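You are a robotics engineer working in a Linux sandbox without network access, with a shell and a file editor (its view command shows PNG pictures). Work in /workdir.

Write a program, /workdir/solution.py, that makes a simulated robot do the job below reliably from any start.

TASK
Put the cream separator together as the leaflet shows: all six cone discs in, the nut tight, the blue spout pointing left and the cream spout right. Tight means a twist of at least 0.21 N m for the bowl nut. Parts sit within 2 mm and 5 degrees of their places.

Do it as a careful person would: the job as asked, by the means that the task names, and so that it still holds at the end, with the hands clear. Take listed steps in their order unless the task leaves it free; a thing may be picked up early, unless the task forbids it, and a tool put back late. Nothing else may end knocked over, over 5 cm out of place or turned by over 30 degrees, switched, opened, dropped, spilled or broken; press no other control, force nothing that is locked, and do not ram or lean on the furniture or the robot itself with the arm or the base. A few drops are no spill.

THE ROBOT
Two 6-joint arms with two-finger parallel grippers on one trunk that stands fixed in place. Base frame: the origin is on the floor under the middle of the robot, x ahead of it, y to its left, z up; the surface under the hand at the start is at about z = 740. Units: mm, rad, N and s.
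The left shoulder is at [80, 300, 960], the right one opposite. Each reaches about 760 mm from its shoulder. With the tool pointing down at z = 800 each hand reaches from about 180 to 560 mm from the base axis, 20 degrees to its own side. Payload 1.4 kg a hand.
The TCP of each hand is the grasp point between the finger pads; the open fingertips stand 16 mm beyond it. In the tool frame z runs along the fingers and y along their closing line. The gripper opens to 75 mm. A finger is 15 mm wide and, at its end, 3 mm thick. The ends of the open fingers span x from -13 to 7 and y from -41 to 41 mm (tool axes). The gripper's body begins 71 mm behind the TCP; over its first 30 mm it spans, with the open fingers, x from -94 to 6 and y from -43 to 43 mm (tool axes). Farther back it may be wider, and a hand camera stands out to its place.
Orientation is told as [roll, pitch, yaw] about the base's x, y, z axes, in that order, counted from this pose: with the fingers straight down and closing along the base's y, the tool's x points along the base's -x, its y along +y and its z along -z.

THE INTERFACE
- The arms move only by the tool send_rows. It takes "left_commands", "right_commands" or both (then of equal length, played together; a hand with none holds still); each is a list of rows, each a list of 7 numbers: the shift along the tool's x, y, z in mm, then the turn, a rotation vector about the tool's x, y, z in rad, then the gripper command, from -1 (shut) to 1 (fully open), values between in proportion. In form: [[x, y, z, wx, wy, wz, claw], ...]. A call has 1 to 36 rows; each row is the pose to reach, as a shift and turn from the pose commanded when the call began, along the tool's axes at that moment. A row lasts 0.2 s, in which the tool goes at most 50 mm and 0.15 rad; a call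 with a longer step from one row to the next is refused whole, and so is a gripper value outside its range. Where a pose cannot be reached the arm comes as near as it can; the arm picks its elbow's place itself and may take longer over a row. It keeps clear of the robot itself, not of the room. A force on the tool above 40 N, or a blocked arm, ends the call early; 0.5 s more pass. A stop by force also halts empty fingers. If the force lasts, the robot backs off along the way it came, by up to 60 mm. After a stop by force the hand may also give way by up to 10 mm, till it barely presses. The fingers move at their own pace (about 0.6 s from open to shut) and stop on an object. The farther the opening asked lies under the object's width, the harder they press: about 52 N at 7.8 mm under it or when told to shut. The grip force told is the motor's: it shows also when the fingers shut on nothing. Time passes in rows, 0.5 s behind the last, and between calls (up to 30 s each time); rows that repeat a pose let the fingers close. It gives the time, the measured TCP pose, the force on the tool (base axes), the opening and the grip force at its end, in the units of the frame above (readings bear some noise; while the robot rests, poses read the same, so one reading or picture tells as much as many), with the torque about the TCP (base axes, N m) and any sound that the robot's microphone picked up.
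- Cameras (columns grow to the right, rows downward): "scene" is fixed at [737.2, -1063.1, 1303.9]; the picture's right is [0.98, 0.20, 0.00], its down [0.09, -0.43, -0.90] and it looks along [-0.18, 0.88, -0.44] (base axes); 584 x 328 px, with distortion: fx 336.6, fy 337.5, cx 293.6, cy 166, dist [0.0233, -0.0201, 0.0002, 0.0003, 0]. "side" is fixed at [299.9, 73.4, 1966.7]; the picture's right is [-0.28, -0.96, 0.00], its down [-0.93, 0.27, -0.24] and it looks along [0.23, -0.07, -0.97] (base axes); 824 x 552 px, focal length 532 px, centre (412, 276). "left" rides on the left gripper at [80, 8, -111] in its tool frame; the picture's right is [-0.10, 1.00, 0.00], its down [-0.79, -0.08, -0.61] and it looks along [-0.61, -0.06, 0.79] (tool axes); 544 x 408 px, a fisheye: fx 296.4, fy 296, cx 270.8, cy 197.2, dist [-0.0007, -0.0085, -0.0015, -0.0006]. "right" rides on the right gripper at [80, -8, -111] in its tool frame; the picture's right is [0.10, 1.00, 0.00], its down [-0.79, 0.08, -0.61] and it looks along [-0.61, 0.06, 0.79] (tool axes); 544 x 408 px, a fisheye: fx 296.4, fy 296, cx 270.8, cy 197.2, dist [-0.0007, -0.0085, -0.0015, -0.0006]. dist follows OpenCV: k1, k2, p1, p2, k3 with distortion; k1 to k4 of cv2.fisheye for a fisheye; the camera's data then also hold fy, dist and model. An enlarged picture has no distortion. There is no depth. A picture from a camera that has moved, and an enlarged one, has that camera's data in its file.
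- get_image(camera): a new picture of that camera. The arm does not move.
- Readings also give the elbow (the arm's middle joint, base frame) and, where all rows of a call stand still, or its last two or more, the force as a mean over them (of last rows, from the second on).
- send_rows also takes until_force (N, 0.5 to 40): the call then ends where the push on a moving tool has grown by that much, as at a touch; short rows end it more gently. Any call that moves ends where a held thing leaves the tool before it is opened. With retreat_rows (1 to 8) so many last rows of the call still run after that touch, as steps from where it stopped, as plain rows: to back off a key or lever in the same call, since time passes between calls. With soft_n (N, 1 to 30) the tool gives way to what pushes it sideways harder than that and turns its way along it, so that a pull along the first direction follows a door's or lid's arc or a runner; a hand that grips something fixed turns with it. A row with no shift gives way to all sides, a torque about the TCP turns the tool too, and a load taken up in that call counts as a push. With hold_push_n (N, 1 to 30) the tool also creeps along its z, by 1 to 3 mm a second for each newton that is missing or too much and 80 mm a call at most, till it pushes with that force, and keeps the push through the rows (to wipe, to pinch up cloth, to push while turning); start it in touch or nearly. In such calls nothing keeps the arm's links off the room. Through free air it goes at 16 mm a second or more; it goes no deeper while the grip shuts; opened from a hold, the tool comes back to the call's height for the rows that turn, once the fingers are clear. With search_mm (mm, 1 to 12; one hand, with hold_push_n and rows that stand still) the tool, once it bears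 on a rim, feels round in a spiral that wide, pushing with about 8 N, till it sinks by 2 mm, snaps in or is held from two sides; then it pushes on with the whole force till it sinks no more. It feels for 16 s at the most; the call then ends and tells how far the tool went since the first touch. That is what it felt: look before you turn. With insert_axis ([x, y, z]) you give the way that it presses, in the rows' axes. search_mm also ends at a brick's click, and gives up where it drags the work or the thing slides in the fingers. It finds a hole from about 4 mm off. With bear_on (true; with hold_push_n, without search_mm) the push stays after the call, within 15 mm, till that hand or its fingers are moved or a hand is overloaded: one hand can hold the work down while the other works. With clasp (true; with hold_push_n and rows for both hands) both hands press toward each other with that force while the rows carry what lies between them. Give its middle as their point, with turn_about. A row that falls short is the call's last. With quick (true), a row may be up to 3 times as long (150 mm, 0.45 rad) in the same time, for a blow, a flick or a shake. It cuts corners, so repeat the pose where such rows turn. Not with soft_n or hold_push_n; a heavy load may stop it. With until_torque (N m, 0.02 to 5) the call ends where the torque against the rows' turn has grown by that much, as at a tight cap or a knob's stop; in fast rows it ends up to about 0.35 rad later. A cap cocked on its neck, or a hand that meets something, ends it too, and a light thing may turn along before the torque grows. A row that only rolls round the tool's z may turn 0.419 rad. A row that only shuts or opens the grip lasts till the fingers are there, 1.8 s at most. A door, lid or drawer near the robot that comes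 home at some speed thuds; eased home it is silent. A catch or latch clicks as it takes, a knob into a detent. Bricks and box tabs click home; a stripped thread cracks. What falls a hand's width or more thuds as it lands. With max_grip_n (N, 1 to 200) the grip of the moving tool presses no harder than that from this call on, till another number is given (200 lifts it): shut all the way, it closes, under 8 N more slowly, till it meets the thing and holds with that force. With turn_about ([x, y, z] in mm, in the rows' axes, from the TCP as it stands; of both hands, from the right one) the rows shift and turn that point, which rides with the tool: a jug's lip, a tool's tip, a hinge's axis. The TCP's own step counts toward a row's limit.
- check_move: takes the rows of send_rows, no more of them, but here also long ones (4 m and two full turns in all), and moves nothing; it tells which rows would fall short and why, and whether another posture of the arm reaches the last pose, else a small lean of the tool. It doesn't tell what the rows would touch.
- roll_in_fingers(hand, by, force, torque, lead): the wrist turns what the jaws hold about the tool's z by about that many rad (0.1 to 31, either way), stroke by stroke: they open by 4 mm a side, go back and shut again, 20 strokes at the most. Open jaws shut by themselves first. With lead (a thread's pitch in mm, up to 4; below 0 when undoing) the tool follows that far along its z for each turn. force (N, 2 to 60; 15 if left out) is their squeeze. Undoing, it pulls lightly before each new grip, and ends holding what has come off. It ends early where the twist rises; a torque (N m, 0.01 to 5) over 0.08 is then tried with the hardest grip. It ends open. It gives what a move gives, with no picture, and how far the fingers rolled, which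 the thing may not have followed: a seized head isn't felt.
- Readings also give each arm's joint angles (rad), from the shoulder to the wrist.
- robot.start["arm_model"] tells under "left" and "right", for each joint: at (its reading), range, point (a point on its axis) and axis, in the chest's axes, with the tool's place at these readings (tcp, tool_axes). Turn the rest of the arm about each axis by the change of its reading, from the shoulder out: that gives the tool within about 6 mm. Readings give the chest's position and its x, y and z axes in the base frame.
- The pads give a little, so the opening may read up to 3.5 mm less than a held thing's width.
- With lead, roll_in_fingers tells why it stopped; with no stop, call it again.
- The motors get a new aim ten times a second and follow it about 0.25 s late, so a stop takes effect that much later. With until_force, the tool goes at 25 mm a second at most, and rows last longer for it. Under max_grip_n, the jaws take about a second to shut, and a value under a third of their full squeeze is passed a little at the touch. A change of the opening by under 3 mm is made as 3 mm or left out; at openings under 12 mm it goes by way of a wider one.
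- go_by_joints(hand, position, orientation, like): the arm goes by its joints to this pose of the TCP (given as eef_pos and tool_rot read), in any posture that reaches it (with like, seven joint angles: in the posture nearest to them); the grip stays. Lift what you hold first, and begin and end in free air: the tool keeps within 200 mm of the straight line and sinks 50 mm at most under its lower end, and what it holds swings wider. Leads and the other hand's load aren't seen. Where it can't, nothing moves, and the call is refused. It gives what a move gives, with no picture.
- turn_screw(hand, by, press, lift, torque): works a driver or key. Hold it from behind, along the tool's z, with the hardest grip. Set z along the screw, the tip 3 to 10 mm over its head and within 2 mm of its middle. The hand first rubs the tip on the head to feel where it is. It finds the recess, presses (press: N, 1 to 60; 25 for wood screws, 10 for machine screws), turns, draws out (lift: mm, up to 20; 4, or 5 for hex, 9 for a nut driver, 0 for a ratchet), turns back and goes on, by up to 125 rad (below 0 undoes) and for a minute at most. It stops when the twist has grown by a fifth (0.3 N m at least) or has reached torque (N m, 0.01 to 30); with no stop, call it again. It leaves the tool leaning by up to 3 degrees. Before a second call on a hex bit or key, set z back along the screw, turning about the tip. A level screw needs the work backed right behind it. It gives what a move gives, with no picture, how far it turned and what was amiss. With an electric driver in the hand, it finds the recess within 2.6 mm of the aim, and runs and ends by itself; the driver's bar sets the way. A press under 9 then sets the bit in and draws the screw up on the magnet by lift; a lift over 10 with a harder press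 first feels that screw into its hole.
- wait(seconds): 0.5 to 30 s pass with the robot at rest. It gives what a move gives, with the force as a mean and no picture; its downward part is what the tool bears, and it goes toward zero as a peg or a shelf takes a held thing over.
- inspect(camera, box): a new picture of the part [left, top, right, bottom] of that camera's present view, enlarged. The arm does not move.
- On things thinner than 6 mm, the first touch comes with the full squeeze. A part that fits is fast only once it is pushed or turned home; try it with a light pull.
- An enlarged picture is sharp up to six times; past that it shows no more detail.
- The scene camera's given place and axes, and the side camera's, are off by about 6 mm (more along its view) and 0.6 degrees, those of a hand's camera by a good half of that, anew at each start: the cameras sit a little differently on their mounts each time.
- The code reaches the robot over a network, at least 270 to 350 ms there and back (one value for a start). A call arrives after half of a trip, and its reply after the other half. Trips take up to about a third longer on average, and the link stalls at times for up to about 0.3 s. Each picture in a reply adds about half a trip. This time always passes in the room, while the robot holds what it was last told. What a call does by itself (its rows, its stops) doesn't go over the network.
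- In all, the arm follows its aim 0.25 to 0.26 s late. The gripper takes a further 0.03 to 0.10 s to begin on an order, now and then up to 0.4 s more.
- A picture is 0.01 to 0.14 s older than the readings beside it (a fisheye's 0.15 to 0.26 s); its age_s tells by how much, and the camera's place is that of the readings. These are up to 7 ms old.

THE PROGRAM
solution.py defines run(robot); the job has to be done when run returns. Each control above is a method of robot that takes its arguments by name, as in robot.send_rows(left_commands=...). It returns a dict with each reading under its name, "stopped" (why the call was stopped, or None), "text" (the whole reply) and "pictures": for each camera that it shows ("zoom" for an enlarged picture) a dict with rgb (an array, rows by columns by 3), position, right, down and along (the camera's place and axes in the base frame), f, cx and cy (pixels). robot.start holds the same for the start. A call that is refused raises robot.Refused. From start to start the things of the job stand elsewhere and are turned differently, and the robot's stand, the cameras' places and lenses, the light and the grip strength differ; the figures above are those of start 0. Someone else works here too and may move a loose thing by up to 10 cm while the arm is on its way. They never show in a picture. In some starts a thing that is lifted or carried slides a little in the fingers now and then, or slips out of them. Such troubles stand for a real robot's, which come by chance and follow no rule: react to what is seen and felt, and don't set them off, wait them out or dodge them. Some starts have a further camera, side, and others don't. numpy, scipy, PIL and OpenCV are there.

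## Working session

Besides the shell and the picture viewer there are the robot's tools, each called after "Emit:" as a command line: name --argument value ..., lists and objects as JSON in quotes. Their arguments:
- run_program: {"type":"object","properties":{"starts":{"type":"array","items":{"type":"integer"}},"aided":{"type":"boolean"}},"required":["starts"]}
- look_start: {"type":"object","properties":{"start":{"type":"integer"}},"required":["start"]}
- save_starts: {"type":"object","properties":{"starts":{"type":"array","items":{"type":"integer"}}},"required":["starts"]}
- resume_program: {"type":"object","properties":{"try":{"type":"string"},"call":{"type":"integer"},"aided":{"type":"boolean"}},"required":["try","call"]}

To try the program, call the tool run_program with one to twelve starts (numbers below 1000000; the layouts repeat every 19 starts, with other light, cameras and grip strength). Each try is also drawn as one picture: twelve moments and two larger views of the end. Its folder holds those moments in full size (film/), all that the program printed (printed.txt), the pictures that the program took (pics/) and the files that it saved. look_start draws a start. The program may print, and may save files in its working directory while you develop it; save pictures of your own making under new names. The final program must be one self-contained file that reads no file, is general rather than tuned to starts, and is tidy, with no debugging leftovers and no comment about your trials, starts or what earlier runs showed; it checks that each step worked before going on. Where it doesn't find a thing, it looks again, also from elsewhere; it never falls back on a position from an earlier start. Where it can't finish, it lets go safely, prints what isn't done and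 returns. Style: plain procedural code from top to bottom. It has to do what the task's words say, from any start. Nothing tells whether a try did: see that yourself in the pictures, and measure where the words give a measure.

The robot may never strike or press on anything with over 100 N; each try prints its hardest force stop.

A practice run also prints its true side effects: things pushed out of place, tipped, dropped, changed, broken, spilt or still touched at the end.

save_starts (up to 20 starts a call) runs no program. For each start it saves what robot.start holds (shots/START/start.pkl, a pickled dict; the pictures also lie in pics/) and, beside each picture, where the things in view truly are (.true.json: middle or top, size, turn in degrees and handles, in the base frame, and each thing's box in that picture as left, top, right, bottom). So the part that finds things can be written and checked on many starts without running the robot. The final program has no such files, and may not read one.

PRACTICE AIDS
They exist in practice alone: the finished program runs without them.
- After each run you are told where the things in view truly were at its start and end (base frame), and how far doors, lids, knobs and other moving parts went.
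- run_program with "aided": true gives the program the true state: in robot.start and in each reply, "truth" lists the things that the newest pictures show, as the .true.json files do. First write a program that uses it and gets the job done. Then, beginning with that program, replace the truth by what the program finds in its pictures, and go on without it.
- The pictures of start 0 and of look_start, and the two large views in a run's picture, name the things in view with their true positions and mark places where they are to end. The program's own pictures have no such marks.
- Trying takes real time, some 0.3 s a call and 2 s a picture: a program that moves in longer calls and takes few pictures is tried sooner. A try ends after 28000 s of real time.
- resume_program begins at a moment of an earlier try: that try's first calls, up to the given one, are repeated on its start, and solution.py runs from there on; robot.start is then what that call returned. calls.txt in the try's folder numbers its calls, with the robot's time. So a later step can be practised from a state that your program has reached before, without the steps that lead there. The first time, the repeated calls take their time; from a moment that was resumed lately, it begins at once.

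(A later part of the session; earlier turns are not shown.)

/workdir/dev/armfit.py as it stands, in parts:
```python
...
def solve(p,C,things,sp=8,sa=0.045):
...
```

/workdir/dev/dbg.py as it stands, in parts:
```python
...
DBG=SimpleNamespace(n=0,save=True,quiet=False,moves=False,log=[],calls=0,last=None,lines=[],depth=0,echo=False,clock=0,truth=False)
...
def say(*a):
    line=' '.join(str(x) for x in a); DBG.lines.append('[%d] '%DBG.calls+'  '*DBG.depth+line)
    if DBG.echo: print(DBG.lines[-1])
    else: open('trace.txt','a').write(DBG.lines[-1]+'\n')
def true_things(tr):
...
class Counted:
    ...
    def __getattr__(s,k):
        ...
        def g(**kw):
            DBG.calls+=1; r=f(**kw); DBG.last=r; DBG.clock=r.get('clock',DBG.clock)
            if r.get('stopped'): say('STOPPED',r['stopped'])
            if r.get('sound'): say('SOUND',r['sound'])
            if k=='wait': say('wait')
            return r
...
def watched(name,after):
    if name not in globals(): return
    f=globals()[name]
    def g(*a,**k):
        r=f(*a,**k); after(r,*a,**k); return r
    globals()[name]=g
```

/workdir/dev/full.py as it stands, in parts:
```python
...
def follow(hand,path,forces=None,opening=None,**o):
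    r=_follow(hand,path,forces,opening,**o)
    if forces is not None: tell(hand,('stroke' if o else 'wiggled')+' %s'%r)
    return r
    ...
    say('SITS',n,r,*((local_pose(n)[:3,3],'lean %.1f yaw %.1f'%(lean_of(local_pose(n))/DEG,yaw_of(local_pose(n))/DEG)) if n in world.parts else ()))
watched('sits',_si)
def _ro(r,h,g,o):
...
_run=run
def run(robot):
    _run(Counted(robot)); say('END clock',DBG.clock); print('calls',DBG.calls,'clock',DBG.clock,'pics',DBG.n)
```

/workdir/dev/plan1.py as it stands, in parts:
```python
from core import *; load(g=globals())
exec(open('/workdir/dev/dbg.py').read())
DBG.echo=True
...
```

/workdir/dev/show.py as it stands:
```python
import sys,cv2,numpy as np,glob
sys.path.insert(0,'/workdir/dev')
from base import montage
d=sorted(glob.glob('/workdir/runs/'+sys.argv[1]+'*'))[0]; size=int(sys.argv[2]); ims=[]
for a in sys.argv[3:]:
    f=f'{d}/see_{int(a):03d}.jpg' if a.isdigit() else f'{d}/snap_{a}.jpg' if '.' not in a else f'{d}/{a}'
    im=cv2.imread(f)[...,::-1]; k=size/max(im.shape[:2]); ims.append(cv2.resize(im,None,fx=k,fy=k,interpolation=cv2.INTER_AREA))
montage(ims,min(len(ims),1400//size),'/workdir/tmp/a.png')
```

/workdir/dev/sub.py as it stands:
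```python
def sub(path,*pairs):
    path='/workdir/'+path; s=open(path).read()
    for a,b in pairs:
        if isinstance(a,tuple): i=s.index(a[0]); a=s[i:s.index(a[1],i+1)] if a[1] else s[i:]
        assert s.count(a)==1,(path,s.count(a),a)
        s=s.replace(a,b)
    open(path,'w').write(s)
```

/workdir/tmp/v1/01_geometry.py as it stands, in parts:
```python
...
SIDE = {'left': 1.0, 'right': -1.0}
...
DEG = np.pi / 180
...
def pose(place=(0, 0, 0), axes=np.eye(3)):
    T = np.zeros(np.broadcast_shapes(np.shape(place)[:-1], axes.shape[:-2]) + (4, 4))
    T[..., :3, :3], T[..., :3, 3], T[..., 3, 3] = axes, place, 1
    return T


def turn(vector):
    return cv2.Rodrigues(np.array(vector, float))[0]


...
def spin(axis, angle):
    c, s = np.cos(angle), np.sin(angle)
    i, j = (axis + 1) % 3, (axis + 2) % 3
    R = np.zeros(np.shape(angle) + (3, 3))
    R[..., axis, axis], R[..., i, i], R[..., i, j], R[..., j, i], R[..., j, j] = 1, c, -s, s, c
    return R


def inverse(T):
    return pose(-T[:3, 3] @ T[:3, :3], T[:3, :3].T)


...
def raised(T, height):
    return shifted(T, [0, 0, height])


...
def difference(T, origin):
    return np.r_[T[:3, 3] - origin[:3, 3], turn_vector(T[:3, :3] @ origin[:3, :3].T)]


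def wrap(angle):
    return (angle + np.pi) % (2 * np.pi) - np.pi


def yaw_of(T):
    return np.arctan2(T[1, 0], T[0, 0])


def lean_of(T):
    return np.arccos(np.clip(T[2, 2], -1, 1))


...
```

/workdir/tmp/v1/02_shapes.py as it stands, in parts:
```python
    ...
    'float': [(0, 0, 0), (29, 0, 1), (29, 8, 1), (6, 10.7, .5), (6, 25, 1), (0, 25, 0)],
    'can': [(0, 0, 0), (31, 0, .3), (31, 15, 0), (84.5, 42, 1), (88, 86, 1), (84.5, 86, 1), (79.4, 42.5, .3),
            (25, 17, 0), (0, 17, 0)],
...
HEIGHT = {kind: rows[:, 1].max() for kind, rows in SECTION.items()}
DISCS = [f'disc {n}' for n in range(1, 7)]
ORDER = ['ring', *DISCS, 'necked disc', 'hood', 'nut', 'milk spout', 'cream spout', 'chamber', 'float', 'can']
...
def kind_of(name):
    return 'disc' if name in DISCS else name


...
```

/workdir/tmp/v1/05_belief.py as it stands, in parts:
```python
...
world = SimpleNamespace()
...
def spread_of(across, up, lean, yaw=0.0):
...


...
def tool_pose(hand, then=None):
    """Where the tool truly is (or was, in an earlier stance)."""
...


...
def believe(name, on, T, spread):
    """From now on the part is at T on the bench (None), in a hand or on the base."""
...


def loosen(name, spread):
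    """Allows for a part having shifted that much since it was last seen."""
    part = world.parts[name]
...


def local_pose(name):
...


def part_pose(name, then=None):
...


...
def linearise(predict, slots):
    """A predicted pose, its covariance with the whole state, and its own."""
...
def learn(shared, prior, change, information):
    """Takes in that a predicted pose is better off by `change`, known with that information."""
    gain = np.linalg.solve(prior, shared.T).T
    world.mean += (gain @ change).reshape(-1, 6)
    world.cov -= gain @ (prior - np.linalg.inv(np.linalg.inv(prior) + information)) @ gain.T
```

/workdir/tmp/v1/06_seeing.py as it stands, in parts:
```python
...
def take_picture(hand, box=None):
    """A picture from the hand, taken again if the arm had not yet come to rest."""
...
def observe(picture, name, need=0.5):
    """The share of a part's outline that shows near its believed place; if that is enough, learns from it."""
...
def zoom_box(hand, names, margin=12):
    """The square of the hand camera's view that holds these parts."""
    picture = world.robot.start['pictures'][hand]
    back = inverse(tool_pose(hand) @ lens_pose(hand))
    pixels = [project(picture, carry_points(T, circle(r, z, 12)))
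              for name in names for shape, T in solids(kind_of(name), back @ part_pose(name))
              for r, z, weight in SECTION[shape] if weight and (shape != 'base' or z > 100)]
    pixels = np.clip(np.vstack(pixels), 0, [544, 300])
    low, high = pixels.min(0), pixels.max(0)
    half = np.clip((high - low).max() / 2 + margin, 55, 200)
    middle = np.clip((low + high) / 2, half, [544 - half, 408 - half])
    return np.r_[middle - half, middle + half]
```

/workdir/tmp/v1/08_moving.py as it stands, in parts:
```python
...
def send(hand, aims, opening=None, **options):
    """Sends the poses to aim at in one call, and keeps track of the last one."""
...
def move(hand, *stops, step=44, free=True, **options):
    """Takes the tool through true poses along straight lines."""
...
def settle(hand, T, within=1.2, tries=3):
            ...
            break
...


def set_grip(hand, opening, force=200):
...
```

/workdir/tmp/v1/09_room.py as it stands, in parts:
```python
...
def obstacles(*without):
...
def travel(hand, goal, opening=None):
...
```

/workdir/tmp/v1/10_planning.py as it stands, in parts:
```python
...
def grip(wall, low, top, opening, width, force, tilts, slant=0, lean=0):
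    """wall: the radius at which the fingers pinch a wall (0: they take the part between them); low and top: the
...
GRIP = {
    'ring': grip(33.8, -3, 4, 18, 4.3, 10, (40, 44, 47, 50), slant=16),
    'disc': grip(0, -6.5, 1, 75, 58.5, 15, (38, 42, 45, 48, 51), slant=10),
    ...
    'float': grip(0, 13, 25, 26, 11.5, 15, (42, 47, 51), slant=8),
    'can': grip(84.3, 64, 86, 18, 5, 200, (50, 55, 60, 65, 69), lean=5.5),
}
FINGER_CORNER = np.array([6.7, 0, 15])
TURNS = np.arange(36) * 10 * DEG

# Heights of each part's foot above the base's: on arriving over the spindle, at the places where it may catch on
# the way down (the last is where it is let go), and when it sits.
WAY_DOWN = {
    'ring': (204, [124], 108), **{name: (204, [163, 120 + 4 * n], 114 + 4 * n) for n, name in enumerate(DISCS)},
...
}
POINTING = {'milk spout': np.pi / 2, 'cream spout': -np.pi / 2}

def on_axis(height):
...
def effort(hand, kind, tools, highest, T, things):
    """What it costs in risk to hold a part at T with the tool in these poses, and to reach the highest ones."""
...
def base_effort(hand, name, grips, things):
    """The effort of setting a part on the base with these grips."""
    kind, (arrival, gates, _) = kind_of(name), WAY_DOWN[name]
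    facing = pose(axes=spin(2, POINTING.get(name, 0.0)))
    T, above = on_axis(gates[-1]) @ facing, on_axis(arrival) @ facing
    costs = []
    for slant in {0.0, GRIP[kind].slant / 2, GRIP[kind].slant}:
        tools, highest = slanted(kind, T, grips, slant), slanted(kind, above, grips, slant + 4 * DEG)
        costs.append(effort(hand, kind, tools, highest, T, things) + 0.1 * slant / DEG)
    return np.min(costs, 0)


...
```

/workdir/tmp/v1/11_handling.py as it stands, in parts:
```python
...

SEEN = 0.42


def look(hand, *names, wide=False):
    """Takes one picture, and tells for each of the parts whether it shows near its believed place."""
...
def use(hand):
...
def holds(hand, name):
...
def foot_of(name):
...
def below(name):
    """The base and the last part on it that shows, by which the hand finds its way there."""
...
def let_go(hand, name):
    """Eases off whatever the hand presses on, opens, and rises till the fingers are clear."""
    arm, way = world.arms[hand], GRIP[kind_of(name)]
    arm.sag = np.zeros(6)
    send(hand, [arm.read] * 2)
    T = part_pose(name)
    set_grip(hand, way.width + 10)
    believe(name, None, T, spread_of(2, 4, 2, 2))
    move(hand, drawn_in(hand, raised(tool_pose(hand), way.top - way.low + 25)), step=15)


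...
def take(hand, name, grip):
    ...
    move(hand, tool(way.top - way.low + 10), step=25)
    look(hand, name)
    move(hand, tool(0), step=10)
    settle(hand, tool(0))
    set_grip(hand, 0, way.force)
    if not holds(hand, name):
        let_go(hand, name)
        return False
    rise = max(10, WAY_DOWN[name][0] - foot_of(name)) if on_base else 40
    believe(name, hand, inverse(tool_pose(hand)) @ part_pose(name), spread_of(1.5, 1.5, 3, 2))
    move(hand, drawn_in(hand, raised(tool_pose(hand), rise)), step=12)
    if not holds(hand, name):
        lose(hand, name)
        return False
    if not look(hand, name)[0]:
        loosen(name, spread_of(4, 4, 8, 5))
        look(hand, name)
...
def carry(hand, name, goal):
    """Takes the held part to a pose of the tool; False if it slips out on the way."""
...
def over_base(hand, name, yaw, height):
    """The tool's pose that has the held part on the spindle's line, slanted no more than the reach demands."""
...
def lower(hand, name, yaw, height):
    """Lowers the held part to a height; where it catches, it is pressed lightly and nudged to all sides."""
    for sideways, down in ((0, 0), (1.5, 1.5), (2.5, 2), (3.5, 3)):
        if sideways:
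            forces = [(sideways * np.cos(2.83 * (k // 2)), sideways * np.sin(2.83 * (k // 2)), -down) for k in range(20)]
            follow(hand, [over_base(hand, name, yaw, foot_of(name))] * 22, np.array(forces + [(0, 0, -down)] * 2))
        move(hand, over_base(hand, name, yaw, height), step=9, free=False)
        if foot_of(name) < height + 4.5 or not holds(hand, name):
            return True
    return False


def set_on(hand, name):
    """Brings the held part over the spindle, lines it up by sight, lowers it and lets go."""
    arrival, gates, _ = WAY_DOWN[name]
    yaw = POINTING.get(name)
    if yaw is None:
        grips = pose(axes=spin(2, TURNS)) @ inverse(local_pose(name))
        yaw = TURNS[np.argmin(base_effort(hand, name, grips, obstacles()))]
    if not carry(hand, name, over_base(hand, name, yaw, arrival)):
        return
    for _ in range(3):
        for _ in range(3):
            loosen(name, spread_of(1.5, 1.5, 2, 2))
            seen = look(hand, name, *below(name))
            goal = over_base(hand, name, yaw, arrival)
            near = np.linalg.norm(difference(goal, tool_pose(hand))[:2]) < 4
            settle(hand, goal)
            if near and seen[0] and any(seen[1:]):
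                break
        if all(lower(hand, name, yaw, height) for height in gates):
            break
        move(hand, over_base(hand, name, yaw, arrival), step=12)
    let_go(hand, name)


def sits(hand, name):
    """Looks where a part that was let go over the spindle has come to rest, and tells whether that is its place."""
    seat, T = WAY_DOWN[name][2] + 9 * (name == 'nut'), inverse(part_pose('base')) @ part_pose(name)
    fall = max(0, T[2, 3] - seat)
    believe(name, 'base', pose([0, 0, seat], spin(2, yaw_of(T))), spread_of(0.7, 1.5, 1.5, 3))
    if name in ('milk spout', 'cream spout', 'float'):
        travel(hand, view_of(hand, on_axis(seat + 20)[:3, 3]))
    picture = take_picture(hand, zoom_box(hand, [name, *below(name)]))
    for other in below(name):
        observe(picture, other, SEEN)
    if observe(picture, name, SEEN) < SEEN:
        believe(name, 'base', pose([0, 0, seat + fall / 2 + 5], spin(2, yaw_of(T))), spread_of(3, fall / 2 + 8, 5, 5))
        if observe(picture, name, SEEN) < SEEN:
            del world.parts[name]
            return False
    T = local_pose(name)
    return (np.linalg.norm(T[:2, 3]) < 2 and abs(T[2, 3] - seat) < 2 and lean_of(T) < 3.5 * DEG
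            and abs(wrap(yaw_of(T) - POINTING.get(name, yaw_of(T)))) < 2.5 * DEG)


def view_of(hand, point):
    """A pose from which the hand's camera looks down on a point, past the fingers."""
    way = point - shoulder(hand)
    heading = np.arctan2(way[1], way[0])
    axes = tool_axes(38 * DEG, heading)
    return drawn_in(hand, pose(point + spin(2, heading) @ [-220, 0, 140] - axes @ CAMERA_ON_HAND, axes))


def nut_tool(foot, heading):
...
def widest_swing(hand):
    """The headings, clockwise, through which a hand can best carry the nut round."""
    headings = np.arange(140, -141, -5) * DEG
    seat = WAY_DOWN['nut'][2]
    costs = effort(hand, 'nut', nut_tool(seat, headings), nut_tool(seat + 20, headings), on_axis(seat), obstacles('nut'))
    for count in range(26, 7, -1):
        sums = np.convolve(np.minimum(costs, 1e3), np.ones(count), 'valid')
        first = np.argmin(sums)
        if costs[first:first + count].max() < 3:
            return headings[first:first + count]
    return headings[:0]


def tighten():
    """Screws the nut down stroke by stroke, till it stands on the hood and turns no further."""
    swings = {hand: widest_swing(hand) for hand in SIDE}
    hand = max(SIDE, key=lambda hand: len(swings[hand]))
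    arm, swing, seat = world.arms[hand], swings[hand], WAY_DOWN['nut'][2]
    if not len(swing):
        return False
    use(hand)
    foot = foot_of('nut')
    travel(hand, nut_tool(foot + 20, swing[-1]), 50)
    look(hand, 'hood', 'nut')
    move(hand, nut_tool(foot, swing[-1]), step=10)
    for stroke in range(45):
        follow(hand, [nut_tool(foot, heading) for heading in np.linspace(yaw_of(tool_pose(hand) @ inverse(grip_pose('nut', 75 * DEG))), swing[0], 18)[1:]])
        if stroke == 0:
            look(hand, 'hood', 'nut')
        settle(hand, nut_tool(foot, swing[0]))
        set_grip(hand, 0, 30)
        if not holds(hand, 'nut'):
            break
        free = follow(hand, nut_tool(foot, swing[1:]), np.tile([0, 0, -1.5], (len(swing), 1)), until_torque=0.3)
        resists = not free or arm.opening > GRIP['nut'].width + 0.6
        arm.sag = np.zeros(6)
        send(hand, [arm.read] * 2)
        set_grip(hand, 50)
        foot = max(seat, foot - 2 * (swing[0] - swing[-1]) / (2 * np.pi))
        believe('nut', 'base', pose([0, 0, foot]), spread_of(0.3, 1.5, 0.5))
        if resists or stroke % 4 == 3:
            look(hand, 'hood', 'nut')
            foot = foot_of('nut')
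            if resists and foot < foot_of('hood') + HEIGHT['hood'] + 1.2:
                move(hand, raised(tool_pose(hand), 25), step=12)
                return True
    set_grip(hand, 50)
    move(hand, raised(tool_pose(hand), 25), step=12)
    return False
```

```bash
cd /workdir && cat runs/028_start6/trace.txt | cut -c1-150 | sed -n '331,400p'; grep -n "fit float" -A45 runs/028_start0/trace.txt | cut -c1-150 | head -60
```

```text
[376]   > set_on right float
[379]     see#140 r z float fit 0.68 OK at [ 592.9 -101.4  979.9] axis [1.3 0.3] inno [-0.1  0.3 -1. ]
[379]     see#141 r z chamber fit 0.94 OK at [ 594.  -100.9  911.2] axis [-0.4 -0.1] inno [1.2 2.7 0.5]
[381]     lowered True to 201 is 201.7 off [0.1 0.4] lean 0.2 r tcp [ 592.  -101.5  970.3] open 10.6 F [4.6 0.6 1.7] M [0. 6. 1.]
[386]   see#142 r z chamber fit 0.96 OK at [ 593.9 -100.9  911.5] axis [-0.3  0. ] inno [0.4 2.  0.3]
[386]   see#143 r z float fit 0.82 OK at [594.9 -99.  934.9] axis [-2.  -0.9] inno [ 1.5 -3.3  2.8]
[386]   SITS float False [ -0.1   1.1 195.2] lean 1.8 yaw 53.5
[386]   PLAN float right tilt 42 head 43 cost 2.7 spot None slack 33
[386]   > take right float <[-4.  1. 29.] y170>
[388]     see#144 r w float fit 0.79 OK at [594.9 -97.  934.8] axis [-1.8 -0.6] inno [ 1.3 -0.2  2.6]
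[390]     see#145 r z float fit 0.64 OK at [594.8 -95.5 935.8] axis [-2.  -1.7] inno [1.9 2.3 1.8]
[394]     gripped r tcp [593.8 -97.  966.1] open 10.6 F [-2.9 -1.   0.2] M [ 3. -7. -1.]
[396]     see#146 r z float fit 0.52 OK at [593.3 -95.3 986.6] axis [-0.2  0. ] inno [ 0.   1.8 -1.2]
[396]   < take True
[396]   > set_on right float
[398]     see#147 r z float fit 0.67 OK at [ 592.6 -101.4  982.2] axis [0.5 0.4] inno [-0.1  0.1 -1.4]
[398]     see#148 r z chamber fit 0.94 OK at [ 593.9 -101.   911.7] axis [-0.5  0. ] inno [1.9 1.7 0.9]
[401]     lowered True to 201 is 199.8 off [-0.5  1. ] lean 0.2 r tcp [594.1 -99.8 968.1] open 10.6 F [-2.  -1.7 -0.5] M [-1. -6.  1.]
[406]   see#149 r z chamber fit 0.95 OK at [ 593.9 -100.9  911.8] axis [-0.3 -0. ] inno [0.4 1.2 0.6]
[406]   see#150 r z float fit 0.83 OK at [594.3 -98.8 935.5] axis [-1.8 -0.5] inno [ 1.8 -2.7  1.8]
[406]   SITS float False [ -0.4   1.3 195.6] lean 1.4 yaw 29.7
[406]   PLAN float right tilt 42 head 50 cost 2.7 spot None slack 27
[406]   > take right float <[-4. -1. 29.] y-160>
[408]     see#151 r w float fit 0.76 OK at [594.9 -96.3 934.5] axis [-1.8 -0.7] inno [ 1.  -0.9  3.5]
[410]     see#152 r z float fit 0.71 OK at [594.4 -95.4 935.6] axis [-1.6 -1. ] inno [1.7 2.3 1.2]
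[414]     gripped r tcp [592.7 -98.5 966.4] open 10.9 F [-3.3 -0.3  1.4] M [ -1. -10.  -4.]
[416]     see#153 r z float fit 0.53 OK at [582.8 -99.4 985.8] axis [0.7 0.2] inno [ 0.2  2.2 -2.1]
[416]   < take True
[416]   > set_on right float
[418]     see#154 r z float fit 0.66 OK at [ 592.5 -101.6  982.1] axis [0.5 0.2] inno [-0.1  0.2 -1.5]
[418]     see#155 r z chamber fit 0.95 OK at [ 593.5 -101.2  912.3] axis [-0.5 -0. ] inno [ 3.   1.3 -2. ]
[421]     lowered True to 201 is 200.0 off [-0.5 -0.3] lean 0.3 r tcp [ 593.  -101.5  968.2] open 10.9 F [ 3.2  1.2 -0.3] M [-3.  3. -4.]
[426]   see#156 r z chamber fit 0.96 OK at [ 593.3 -101.2  912.4] axis [-0.4 -0. ] inno [ 1.7  0.6 -1.6]
[426]   see#157 r z float fit 0.82 OK at [594.5 -99.2 935.3] axis [-2.2 -0.9] inno [ 1.1 -2.9  1.9]
[426]   SITS float False [ -0.2   0.8 195.4] lean 2.0 yaw 0.2
[426]   PLAN float right tilt 42 head 50 cost 2.9 spot None slack 27
[426]   > take right float <[-2. -3. 29.] y-130>
[428]     see#158 r w float fit 0.81 OK at [592.6 -96.5 934.2] axis [-1.9 -0.9] inno [ 3.5 -1.3  2. ]
[430]     see#159 r z float fit 0.67 OK at [591.4 -95.8 935.9] axis [-1.7 -1.6] inno [2.7 3.2 0.2]
[435]     gripped r tcp [590.3 -98.1 966. ] open 10.6 F [4.  0.2 1.9] M [-3. 13.  1.]
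[437]     see#160 r z float fit 0.55 OK at [588.6 -97.9 986.6] axis [0.4 0.6] inno [-0.   2.1 -4.3]
[437]   < take True
[437]   > set_on right float
[439]     see#161 r z float fit 0.67 OK at [594.6 -99.4 981.5] axis [-0.7 -0.1] inno [-0.1 -0.4  0.9]
[439]     see#162 r z chamber fit 0.96 OK at [ 593.4 -101.2  912.5] axis [-0.5  0. ] inno [ 3.   1.  -1.2]
[441]     lowered True to 201 is 202.9 off [-0.9  1.1] lean 0.1 r tcp [593.8 -99.7 971.2] open 10.6 F [ 0.  -0.7  0.4] M [0. 3. 0.]
[446]   see#163 r z chamber fit 0.96 OK at [ 593.2 -101.2  912.6] axis [-0.4  0. ] inno [ 1.4  0.3 -1.5]
[446]   see#164 r z float fit 0.79 OK at [594.6 -98.5 935.4] axis [-2.2 -0.7] inno [ 1.8 -2.8  2.3]
[446]   SITS float False [ -0.3   1.5 195.6] lean 1.9 yaw -31.2
[446]   PLAN float right tilt 42 head 49 cost 2.9 spot None slack 29
[446]   > take right float <[-1. -4. 29.] y-100>
[448]     see#165 r w float fit 0.75 OK at [593.3 -94.4 932.6] axis [-2.  -0.1] inno [ 4.  -3.1  4.1]
[450]     see#166 r z float fit 0.74 OK at [591.3 -95.2 935.4] axis [-2.2 -1.1] inno [ 1.9  4.1 -2.5]
[452]     gripped r tcp [590.8 -98.1 966.1] open 10.9 F [-1.8 -1.2 -0.4] M [ 2. -9. -4.]
[454]     see#167 r z float fit 0.53 OK at [580.7 -99.9 987.5] axis [-0.4  0.6] inno [-1.   2.2 -1.7]
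[454]   < take True
[454]   > set_on right float
[456]     see#168 r z float fit 0.69 OK at [ 591.7 -100.7  979.2] axis [1.1 0. ] inno [-0.2  0.3 -2.2]
[456]     see#169 r z chamber fit 0.95 OK at [ 593.2 -101.3  912.7] axis [-0.5  0. ] inno [ 2.4  0.4 -2. ]
[458]     lowered True to 201 is 202.2 off [1.1 0.4] lean 0.2 r tcp [ 595.2 -100.4  970.3] open 10.9 F [3.7 0.7 1.5] M [-5.  3. -5.]
[463]   see#170 r z chamber fit 0.96 OK at [ 593.  -101.3  912.8] axis [-0.4  0. ] inno [ 1.9  0.2 -1.4]
[463]   see#171 r z float fit 0.80 OK at [595.2 -99.3 935.9] axis [-2.3 -1. ] inno [ 0.6 -2.2  2.5]
[463]   SITS float True [  0.3   0.6 196.2] lean 2.1 yaw -73.8
[463] < fit True
[463] CHECKPOINT can clock 1277
[463] > fit can
[463]   PLAN can right tilt 55 head -26 cost 0.4 spot None slack 111
[463]   > take right can <[-43. -74.  78.] y142>
[465]     see#172 r w can fit 0.69 OK at [ 658.5 -455.   743.4] axis [-0.6  0.4] inno [-3.3  3.3  4.7]
[467]     see#173 r z can fit 0.74 OK at [ 657.  -454.5  744.2] axis [-0.7  0.4] inno [-0.4  1.7 -2.5]
353:[428] > fit float
354-[428]   PLAN float right tilt 42 head -30 cost 1.0 spot None slack 131
355-[428]   > take right float <[-3.  2. 29.] y150>
356-[430]     see#145 r w float fit 0.80 OK at [ 528.3 -566.4  742.4] axis [-0.8  0.5] inno [-0.7  4.4  3.9]
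357-[432]     see#146 r z float fit 0.58 OK at [ 528.5 -566.8  743.4] axis [-0.7  0.3] inno [-0.6  2.3  0.5]
358-[434]     gripped r tcp [ 525.2 -565.4  772.3] open 10.9 F [-0.3  1.7 -0.2] M [-4. -1. -3.]
359-[436]     see#147 r z float fit 0.52 OK at [ 528.7 -566.4  784.4] axis [0.4 0.3] inno [-0.1  0.8 -1. ]
360-[436]   < take True
361-[436]   > set_on right float
362-[439]     see#148 r z float fit 0.67 OK at [ 594.2 -101.7  981.6] axis [-0.  -0.8] inno [ 0.2 -0.3  0.9]
363-[439]     see#149 r z chamber fit 0.87 OK at [ 595.  -103.2  912.4] axis [-0.4  0.2] inno [2.7 1.5 1.7]
364-[442]     lowered True to 201 is 200.8 off [-0.1  0.7] lean 0.1 r tcp [ 591.1 -103.9  969.8] open 10.9 F [3.4 1.8 1.3] M [-6.  5. -3.]
365-[447]   see#150 r z chamber fit 0.92 OK at [ 594.9 -103.2  912.5] axis [-0.4  0.2] inno [1.3 0.9 0.7]
366-[447]   see#151 r z float fit 0.83 OK at [ 595.2 -101.3  935.9] axis [-2.3 -0.8] inno [ 1.1 -2.4  3.1]
367-[447]   SITS float True [  0.3   1.  196.1] lean 2.0 yaw 64.8
368-[447] < fit True
369-[447] CHECKPOINT can clock 1274
370-[447] > fit can
371-[447]   PLAN can right tilt 60 head -37 cost 0.4 spot None slack 66
372-[447]   > take right can <[-54. -66.  77.] y131>
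373-[449]     see#152 r w can fit 0.75 OK at [ 709.1 -504.7  744.7] axis [-1.   0.1] inno [-1.8  6.3  3.4]
374-[451]     see#153 r z can fit 0.76 OK at [ 709.1 -503.3  745.5] axis [-0.9  0.6] inno [ 2.2  2.1 -1.2]
375-[453]     gripped r tcp [ 655.3 -569.   823.9] open 5.2 F [ 0.6 -0.3  0.7] M [1. 3. 2.]
376-[455]     see#154 r z can fit 0.65 OK at [ 710.6 -502.1  783.2] axis [-0.   0.7] inno [ 0.2 -0.7  0.3]
377-[455]   < take True
378-[455]   > set_on right can
379-[458]     see#155 r z can fit 0.62 OK at [ 594.7 -103.1  981.1] axis [-0.1 -0.1] inno [-0.4 -0.1  0.4]
380-[458]     see#156 r z chamber fit 0.86 OK at [ 594.9 -103.3  912.8] axis [-0.5  0.4] inno [3.5 1.9 2. ]
381-[460]     see#157 r z can fit 0.62 OK at [594.5 -99.7 984.9] axis [0.2 0. ] inno [ 0.  -0.4 -0.5]
382-[460]     see#158 r z chamber fit 0.85 OK at [ 595.  -103.1  912.8] axis [-0.5  0.4] inno [3.8 1.5 1.9]
383-[462]     wiggled True r tcp [ 590.5 -189.3 1040.8] open 4.4 F [ 1.1  0.2 -0.3] M [-8. 14.  2.]
384-[463]     lowered True to 220 is 222.2 off [-4. -1.] lean 0.7 r tcp [ 590.3 -189.8 1040.7] open 4.4 F [1.3 0.1 2.5] M [-14.  34.  13.]
385-[465]     wiggled True r tcp [ 590.9 -189.  1039.6] open 4.4 F [-2.2 -1.4  0. ] M [-5. 10. 12.]
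386-[467]     wiggled True r tcp [ 590.9 -189.3 1039.5] open 4.4 F [-1.3 -0.4  0.7] M [-2. 10.  7.]
387-[469]     wiggled True r tcp [ 589.8 -190.1 1039. ] open 4.4 F [0.6 0.6 3.2] M [ 2. 19.  9.]
388-[470]     lowered False to 210 is 221.0 off [-3.  -0.9] lean 0.4 r tcp [ 590.1 -189.7 1039.4] open 4.4 F [-1.3 -1.   2.3] M [-12.  41.  18.]
389-[472]     see#159 r z can fit 0.60 OK at [600.1 -98.  985.9] axis [-2.4 -0.8] inno [ 1.2 -1.4  5. ]
390-[472]     see#160 r z chamber fit 0.82 OK at [ 595.3 -103.   912.8] axis [-0.4  0.4] inno [2.7 0.6 2.2]
391-[475]     wiggled True r tcp [ 588.1 -190.1 1042.3] open 4.4 F [ 0.6 -0.1 -1. ] M [-10.  -1.   2.]
392-[476]     lowered True to 220 is 221.2 off [-0.  -0.5] lean 0.1 r tcp [ 590.4 -189.4 1041.4] open 4.4 F [ 0.9  0.6 -0.4] M [-18.  13.   3.]
393-[478]     wiggled True r tcp [ 590.1 -188.7 1040.6] open 4.4 F [ 1.3 -0.2  0.5] M [-6.  5.  1.]
394-[480]     wiggled True r tcp [ 590.5 -188.6 1040.4] open 4.4 F [-1.6 -0.4 -1.4] M [-4. -4.  4.]
395-[482]     wiggled True r tcp [ 589.6 -189.9 1040.1] open 4.2 F [ 0.1 -0.4  0.5] M [-1.  4. -2.]
396-[483]     lowered False to 210 is 220.9 off [-0.7  0.3] lean 0.4 r tcp [ 589.2 -188.8 1040.9] open 4.2 F [2.1 0.3 4.4] M [-10.  43.  17.]
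397-[485]     see#161 r z can fit 0.59 OK at [ 598.2 -100.8  985.7] axis [-1.1 -0.2] inno [ 0.2 -0.4  2.2]
398-[485]     see#162 r z chamber fit 0.83 OK at [ 595.1 -103.2  913.1] axis [-0.5  0.3] inno [-0.6  1.2  2.4]
```

```bash
cd /workdir && python dev/show.py 028_start6 460 139 140 141 143 145 159
```

```text
(no output)
```

View /workdir/tmp/a.png

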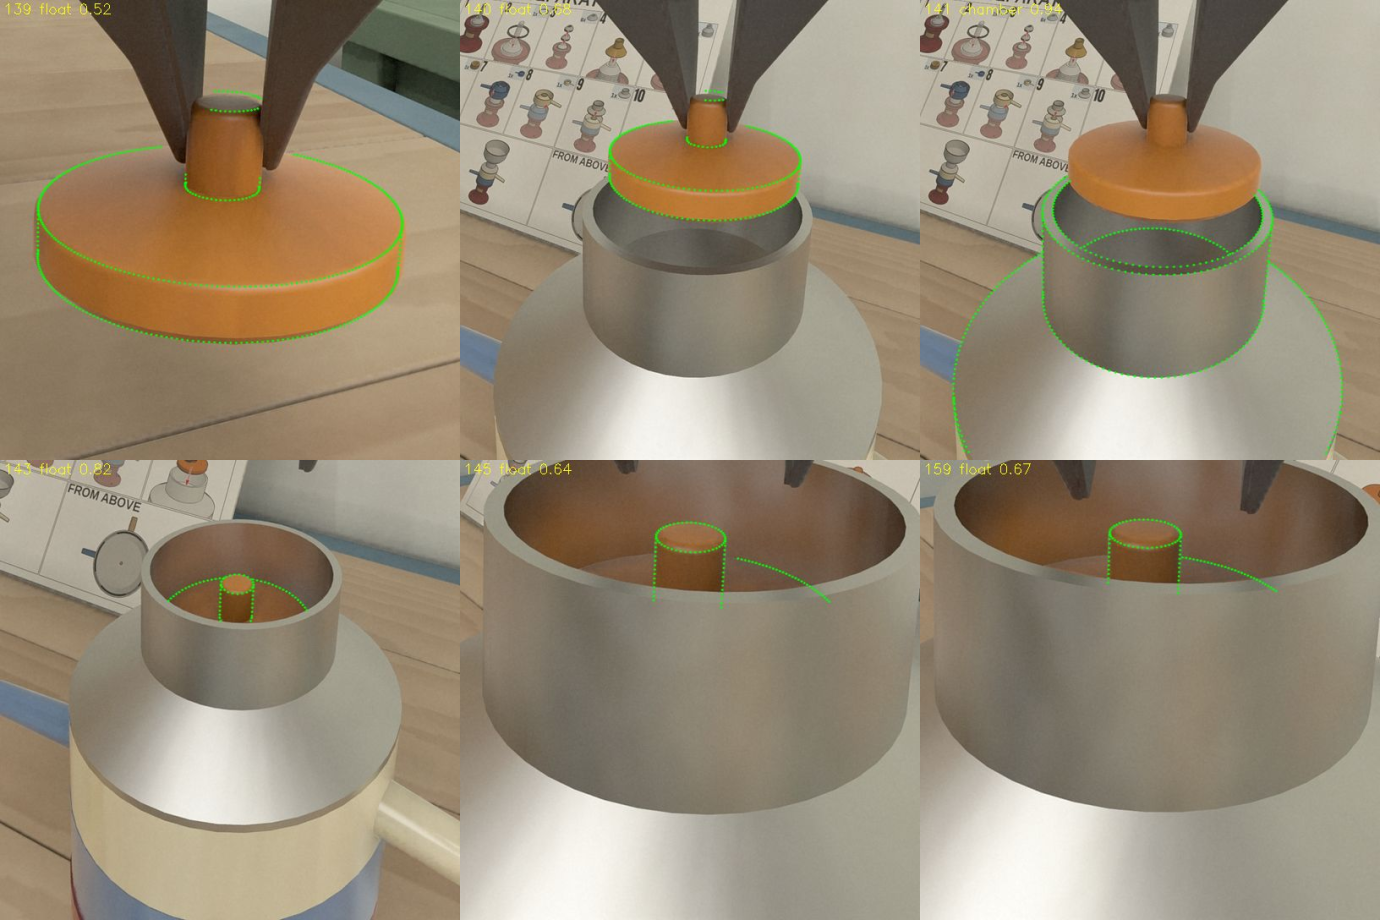

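```bash
cd /workdir/dev && cat > /tmp/e1.py <<'EOF'
from sub import sub
sub('src/02_shapes.py' if False else 'src/01_geometry.py')
EOF
grep -n "SECTION = {" ../src/*.py; python - <<'EOF'
from sub import sub
sub('src/02_shapes.py',
 (("    'can': [","    'tube'"),"""    'can': [(0, 0, 0), (29.3, 0, .3), (29.3, 6, 0), (36, 6, .01), (65.25, 24.5, .3), (81.1, 42.4, 1), (86.2, 84, .01),
            (88, 86, 1), (84.5, 86, 1), (78.5, 43.5, .3), (30, 9, 0), (0, 9, 0)],
"""))
sub('src/10_planning.py',
 ("grip(33.8, -3, 4, 18,","grip(33.8, -3, 4, 16,"),
 ("'can': grip(84.3, 64, 86, 18, 5, 200, (50, 55, 60, 65, 69), lean=5.5)","'can': grip(82.8, 66, 86, 28, 5, 200, (50, 55, 60, 65, 69), lean=7)"),
 (("# Heights of each part's foot","POINTING"),'''

def way_down(arrival, hover, gates, seat):
    """Heights of a part's foot above the base's: on arriving over the spindle, just before it can first catch, past
    each place where it may catch (at the last of them it is let go), and when it sits."""
    return SimpleNamespace(arrival=arrival, hover=hover, gates=gates, seat=seat)


WAY_DOWN = {
    'ring': way_down(204, 140, [124], 108),
    **{name: way_down(204, 178, [162, 120 + 4 * n], 114 + 4 * n) for n, name in enumerate(DISCS)},
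    'necked disc': way_down(204, 178, [162, 144], 137.5),
    'hood': way_down(204, 144, [129, 115], 112),
    'nut': way_down(204, 194, [186], 188),
    'milk spout': way_down(204, 111, [97], 100),
    'cream spout': way_down(204, 153, [133], 136),
    'chamber': way_down(204, 183, [169], 172),
    'float': way_down(244, 208, [198], 198),
    'can': way_down(244, 233, [219], 222),
}
NUT_DOWN = WAY_DOWN['hood'].seat + HEIGHT['hood']
'''),
 ("TURNS = np.arange(36) * 10 * DEG\n\n\n\n","TURNS = np.arange(36) * 10 * DEG\n\n\n"),
 ("    kind, (arrival, gates, _) = kind_of(name), WAY_DOWN[name]\n","    kind, down = kind_of(name), WAY_DOWN[name]\n"),
 ("on_axis(gates[-1]) @ facing, on_axis(arrival) @ facing","on_axis(down.gates[-1]) @ facing, on_axis(down.arrival) @ facing"))
sub('src/05_belief.py',
 ("    world.cov -= gain @ (prior - np.linalg.inv(np.linalg.inv(prior) + information)) @ gain.T\n",
  '''    world.cov -= gain @ (prior - np.linalg.inv(np.linalg.inv(prior) + information)) @ gain.T


def pin(name, height):
    """Takes in that a part stands level at this height."""
    T, shared, prior = linearise(lambda: local_pose(name), [world.parts[name].slot])
    information = np.diag([0, 0, 0.25 ** -2, (0.25 * DEG) ** -2, (0.25 * DEG) ** -2, 0])
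    error = difference(pose([*T[:2, 3], height], spin(2, yaw_of(T))), T)
    learn(shared, prior, np.linalg.solve(information + np.linalg.inv(prior), information @ error), information)
'''))
sub('src/06_seeing.py',
 ('''    """The square of the hand camera's view that holds these parts."""''','''    """The square of the hand camera's view that holds these parts; None if they need the whole view."""'''),
 ("    half = np.clip((high - low).max() / 2 + margin, 55, 200)\n","    half = max((high - low).max() / 2 + margin, 55)\n"),
 ("    return np.r_[middle - half, middle + half]","    return np.r_[middle - half, middle + half] if half < 175 else None"))
sub('src/11_handling.py',
 ("    set_grip(hand, way.width + 10)\n","    set_grip(hand, way.opening)\n"),
 ("WAY_DOWN[name][0] - foot_of(name)","WAY_DOWN[name].arrival - foot_of(name)"),
 ("height + 4.5 or","height + 6.5 or"),
 (("def set_on(","def view_of("),'''def line_up(hand, name, yaw, height):
    """Brings the held part onto the spindle's line by sight."""
    for _ in range(3):
        loosen(name, spread_of(1.5, 1.5, 2, 2))
        seen = look(hand, name, *below(name))
        goal = over_base(hand, name, yaw, height)
        near = np.linalg.norm(difference(goal, tool_pose(hand))[:2]) < 4
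        settle(hand, goal, 0.9)
        if near and seen[0] and any(seen[1:]):
            break


def set_on(hand, name):
    """Brings the held part over the spindle, lines it up, lowers it and lets go."""
    down, yaw = WAY_DOWN[name], POINTING.get(name)
    if yaw is None:
        grips = pose(axes=spin(2, TURNS)) @ inverse(local_pose(name))
        yaw = TURNS[np.argmin(base_effort(hand, name, grips, obstacles()))]
    if not carry(hand, name, over_base(hand, name, yaw, down.arrival)):
        return
    for _ in range(3):
        line_up(hand, name, yaw, down.arrival)
        move(hand, over_base(hand, name, yaw, down.hover), step=12)
        if name != 'float':
            line_up(hand, name, yaw, down.hover)
        settle(hand, over_base(hand, name, yaw, down.hover), 0.9, 1)
        if all(lower(hand, name, yaw, height) for height in down.gates):
            break
        move(hand, over_base(hand, name, yaw, down.arrival), step=12)
    let_go(hand, name)


def sits(hand, name):
    """Looks where a part that was let go over the spindle has come to rest, and tells whether that is its place."""
    seat, T = WAY_DOWN[name].seat, inverse(part_pose('base')) @ part_pose(name)
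    fall, play = max(0, T[2, 3] - seat), 2 if ORDER.index(name) > ORDER.index('nut') else 0.7
    believe(name, 'base', pose([0, 0, seat], spin(2, yaw_of(T))), spread_of(play, 1.5, 1.5, 3))
    if name in ('milk spout', 'cream spout', 'float'):
        travel(hand, view_of(hand, on_axis(seat + 20)[:3, 3]))
    picture = take_picture(hand, zoom_box(hand, [name, *below(name)]))
    for other in below(name):
        observe(picture, other, SEEN)
    if observe(picture, name, SEEN) < SEEN:
        believe(name, 'base', pose([0, 0, seat + fall / 2 + 5], spin(2, yaw_of(T))), spread_of(3, fall / 2 + 8, 5, 5))
        if observe(picture, name, SEEN) < SEEN:
            del world.parts[name]
            return False
    T = local_pose(name)
    if abs(T[2, 3] - seat) > (5 if name == 'float' else 2.4) or lean_of(T) > 3.5 * DEG:
        return False
    if name != 'nut':
        pin(name, seat)
    T = local_pose(name)
    return np.linalg.norm(T[:2, 3]) < 1.8 and abs(wrap(yaw_of(T) - POINTING.get(name, yaw_of(T)))) < 2.5 * DEG


'''),
 ("""    seat = WAY_DOWN['nut'][2]
    costs = effort(hand, 'nut', nut_tool(seat, headings), nut_tool(seat + 20, headings), on_axis(seat), obstacles('nut'))
""","""    tools = nut_tool(NUT_DOWN, headings)
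    costs = effort(hand, 'nut', tools, raised(tools, 20), on_axis(NUT_DOWN), obstacles('nut'))
"""),
 (("def tighten(",None),'''def tighten():
    """Screws the nut down stroke by stroke, till it stands on the hood and twice in a row stops the hand's turn."""
    swings = {hand: widest_swing(hand) for hand in SIDE}
    hand = max(SIDE, key=lambda hand: len(swings[hand]))
    arm, swing = world.arms[hand], swings[hand]
    if not len(swing):
        return False
    use(hand)
    foot, stops = foot_of('nut'), 0
    travel(hand, nut_tool(foot + 20, swing[-1]), 50)
    look(hand, 'hood', 'nut')
    move(hand, nut_tool(foot, swing[-1]), step=10)
    for stroke in range(45):
        heading = np.arctan2(*tool_pose(hand)[1::-1, 2])
        follow(hand, nut_tool(foot, np.linspace(heading, swing[0], 3 + int(abs(swing[0] - heading) / 0.13))[1:]))
        if stroke == 0:
            look(hand, 'hood', 'nut')
        settle(hand, nut_tool(foot, swing[0]), tries=2)
        set_grip(hand, 0, 30)
        if not holds(hand, 'nut'):
            break
        free = follow(hand, nut_tool(foot, swing[1:]), np.tile([0, 0, -1.5], (len(swing), 1)), until_torque=0.3)
        turned = swing[0] - np.arctan2(*tool_pose(hand)[1::-1, 2])
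        arm.sag = np.zeros(6)
        send(hand, [arm.read] * 2)
        set_grip(hand, 50)
        foot = max(NUT_DOWN, foot - THREAD * turned / (2 * np.pi))
        believe('nut', 'base', pose([0, 0, foot]), spread_of(0.3, 1.5, 0.5))
        if not free or stroke % 4 == 3:
            look(hand, 'hood', 'nut')
            foot = foot_of('nut')
        stops = stops + 1 if not free and foot < NUT_DOWN + 1.5 else 0
        if stops == 2:
            break
    set_grip(hand, 50)
    move(hand, raised(tool_pose(hand), 25), step=12)
    return stops == 2
'''),
 ("SEEN = 0.42\n","SEEN, THREAD = 0.42, 2.0\n"))
sub('dev/dbg.py',
 ("            if r.get('stopped'): say","            if r.get('truth'): DBG.truth=r['truth']\n            if r.get('stopped'): say"))
sub('dev/full.py',
 ("watched('sits',_si)","""    if DBG.truth: say('TRUTH',' | '.join('%s %s z%.0f t%s%s'%(k,T[:2,3],T[2,3],t['tilt'],' y%s'%t['yaw'] if 'spout' in k or k=='nut' else '') for k,T,t in true_things(DBG.truth) if np.linalg.norm(T[:2,3]-part_pose('base')[:2,3])<25 and (k==kind_of(n) or k in('hood','nut','necked disc') or ORDER.index(n)>10>1 and k not in('disc','ring'))),'axis',on_axis(WAY_DOWN[n].seat)[:3,3])
watched('sits',_si)
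def _ti(r):
    if DBG.truth: say('TRUTH',[t for t in DBG.truth if 'nut' in t['name']])
watched('tighten',_ti)"""),
 ("    _run(Counted(robot)); say('END clock',DBG.clock); print('calls',DBG.calls,'clock',DBG.clock,'pics',DBG.n)",
  "    t0=time.strftime('%H:%M'); _run(Counted(robot)); say('END clock',DBG.clock); print('calls',DBG.calls,'clock',DBG.clock,'wall',t0,time.strftime('%H:%M'))"))
sub('dev/plan1.py',("WAY_DOWN[name][2]","WAY_DOWN[name].seat"))
EOF
cd .. && dev/mk.sh dev/full.py && python -c "import solution" && cd dev && python plan1.py 0 13
```

```text
../src/02_shapes.py:4:SECTION = {
../src/02_shapes.py:30:SECTION = {kind: np.array(rows, float) for kind, rows in SECTION.items()}
0 0s 
13 4s nut: R t40 h50 c20.3 ->(460,60) L t46 h-30 c1.6 | float: R t42 h0 c11.3 ->(480,-40) L t42 h-40 c7.8
```

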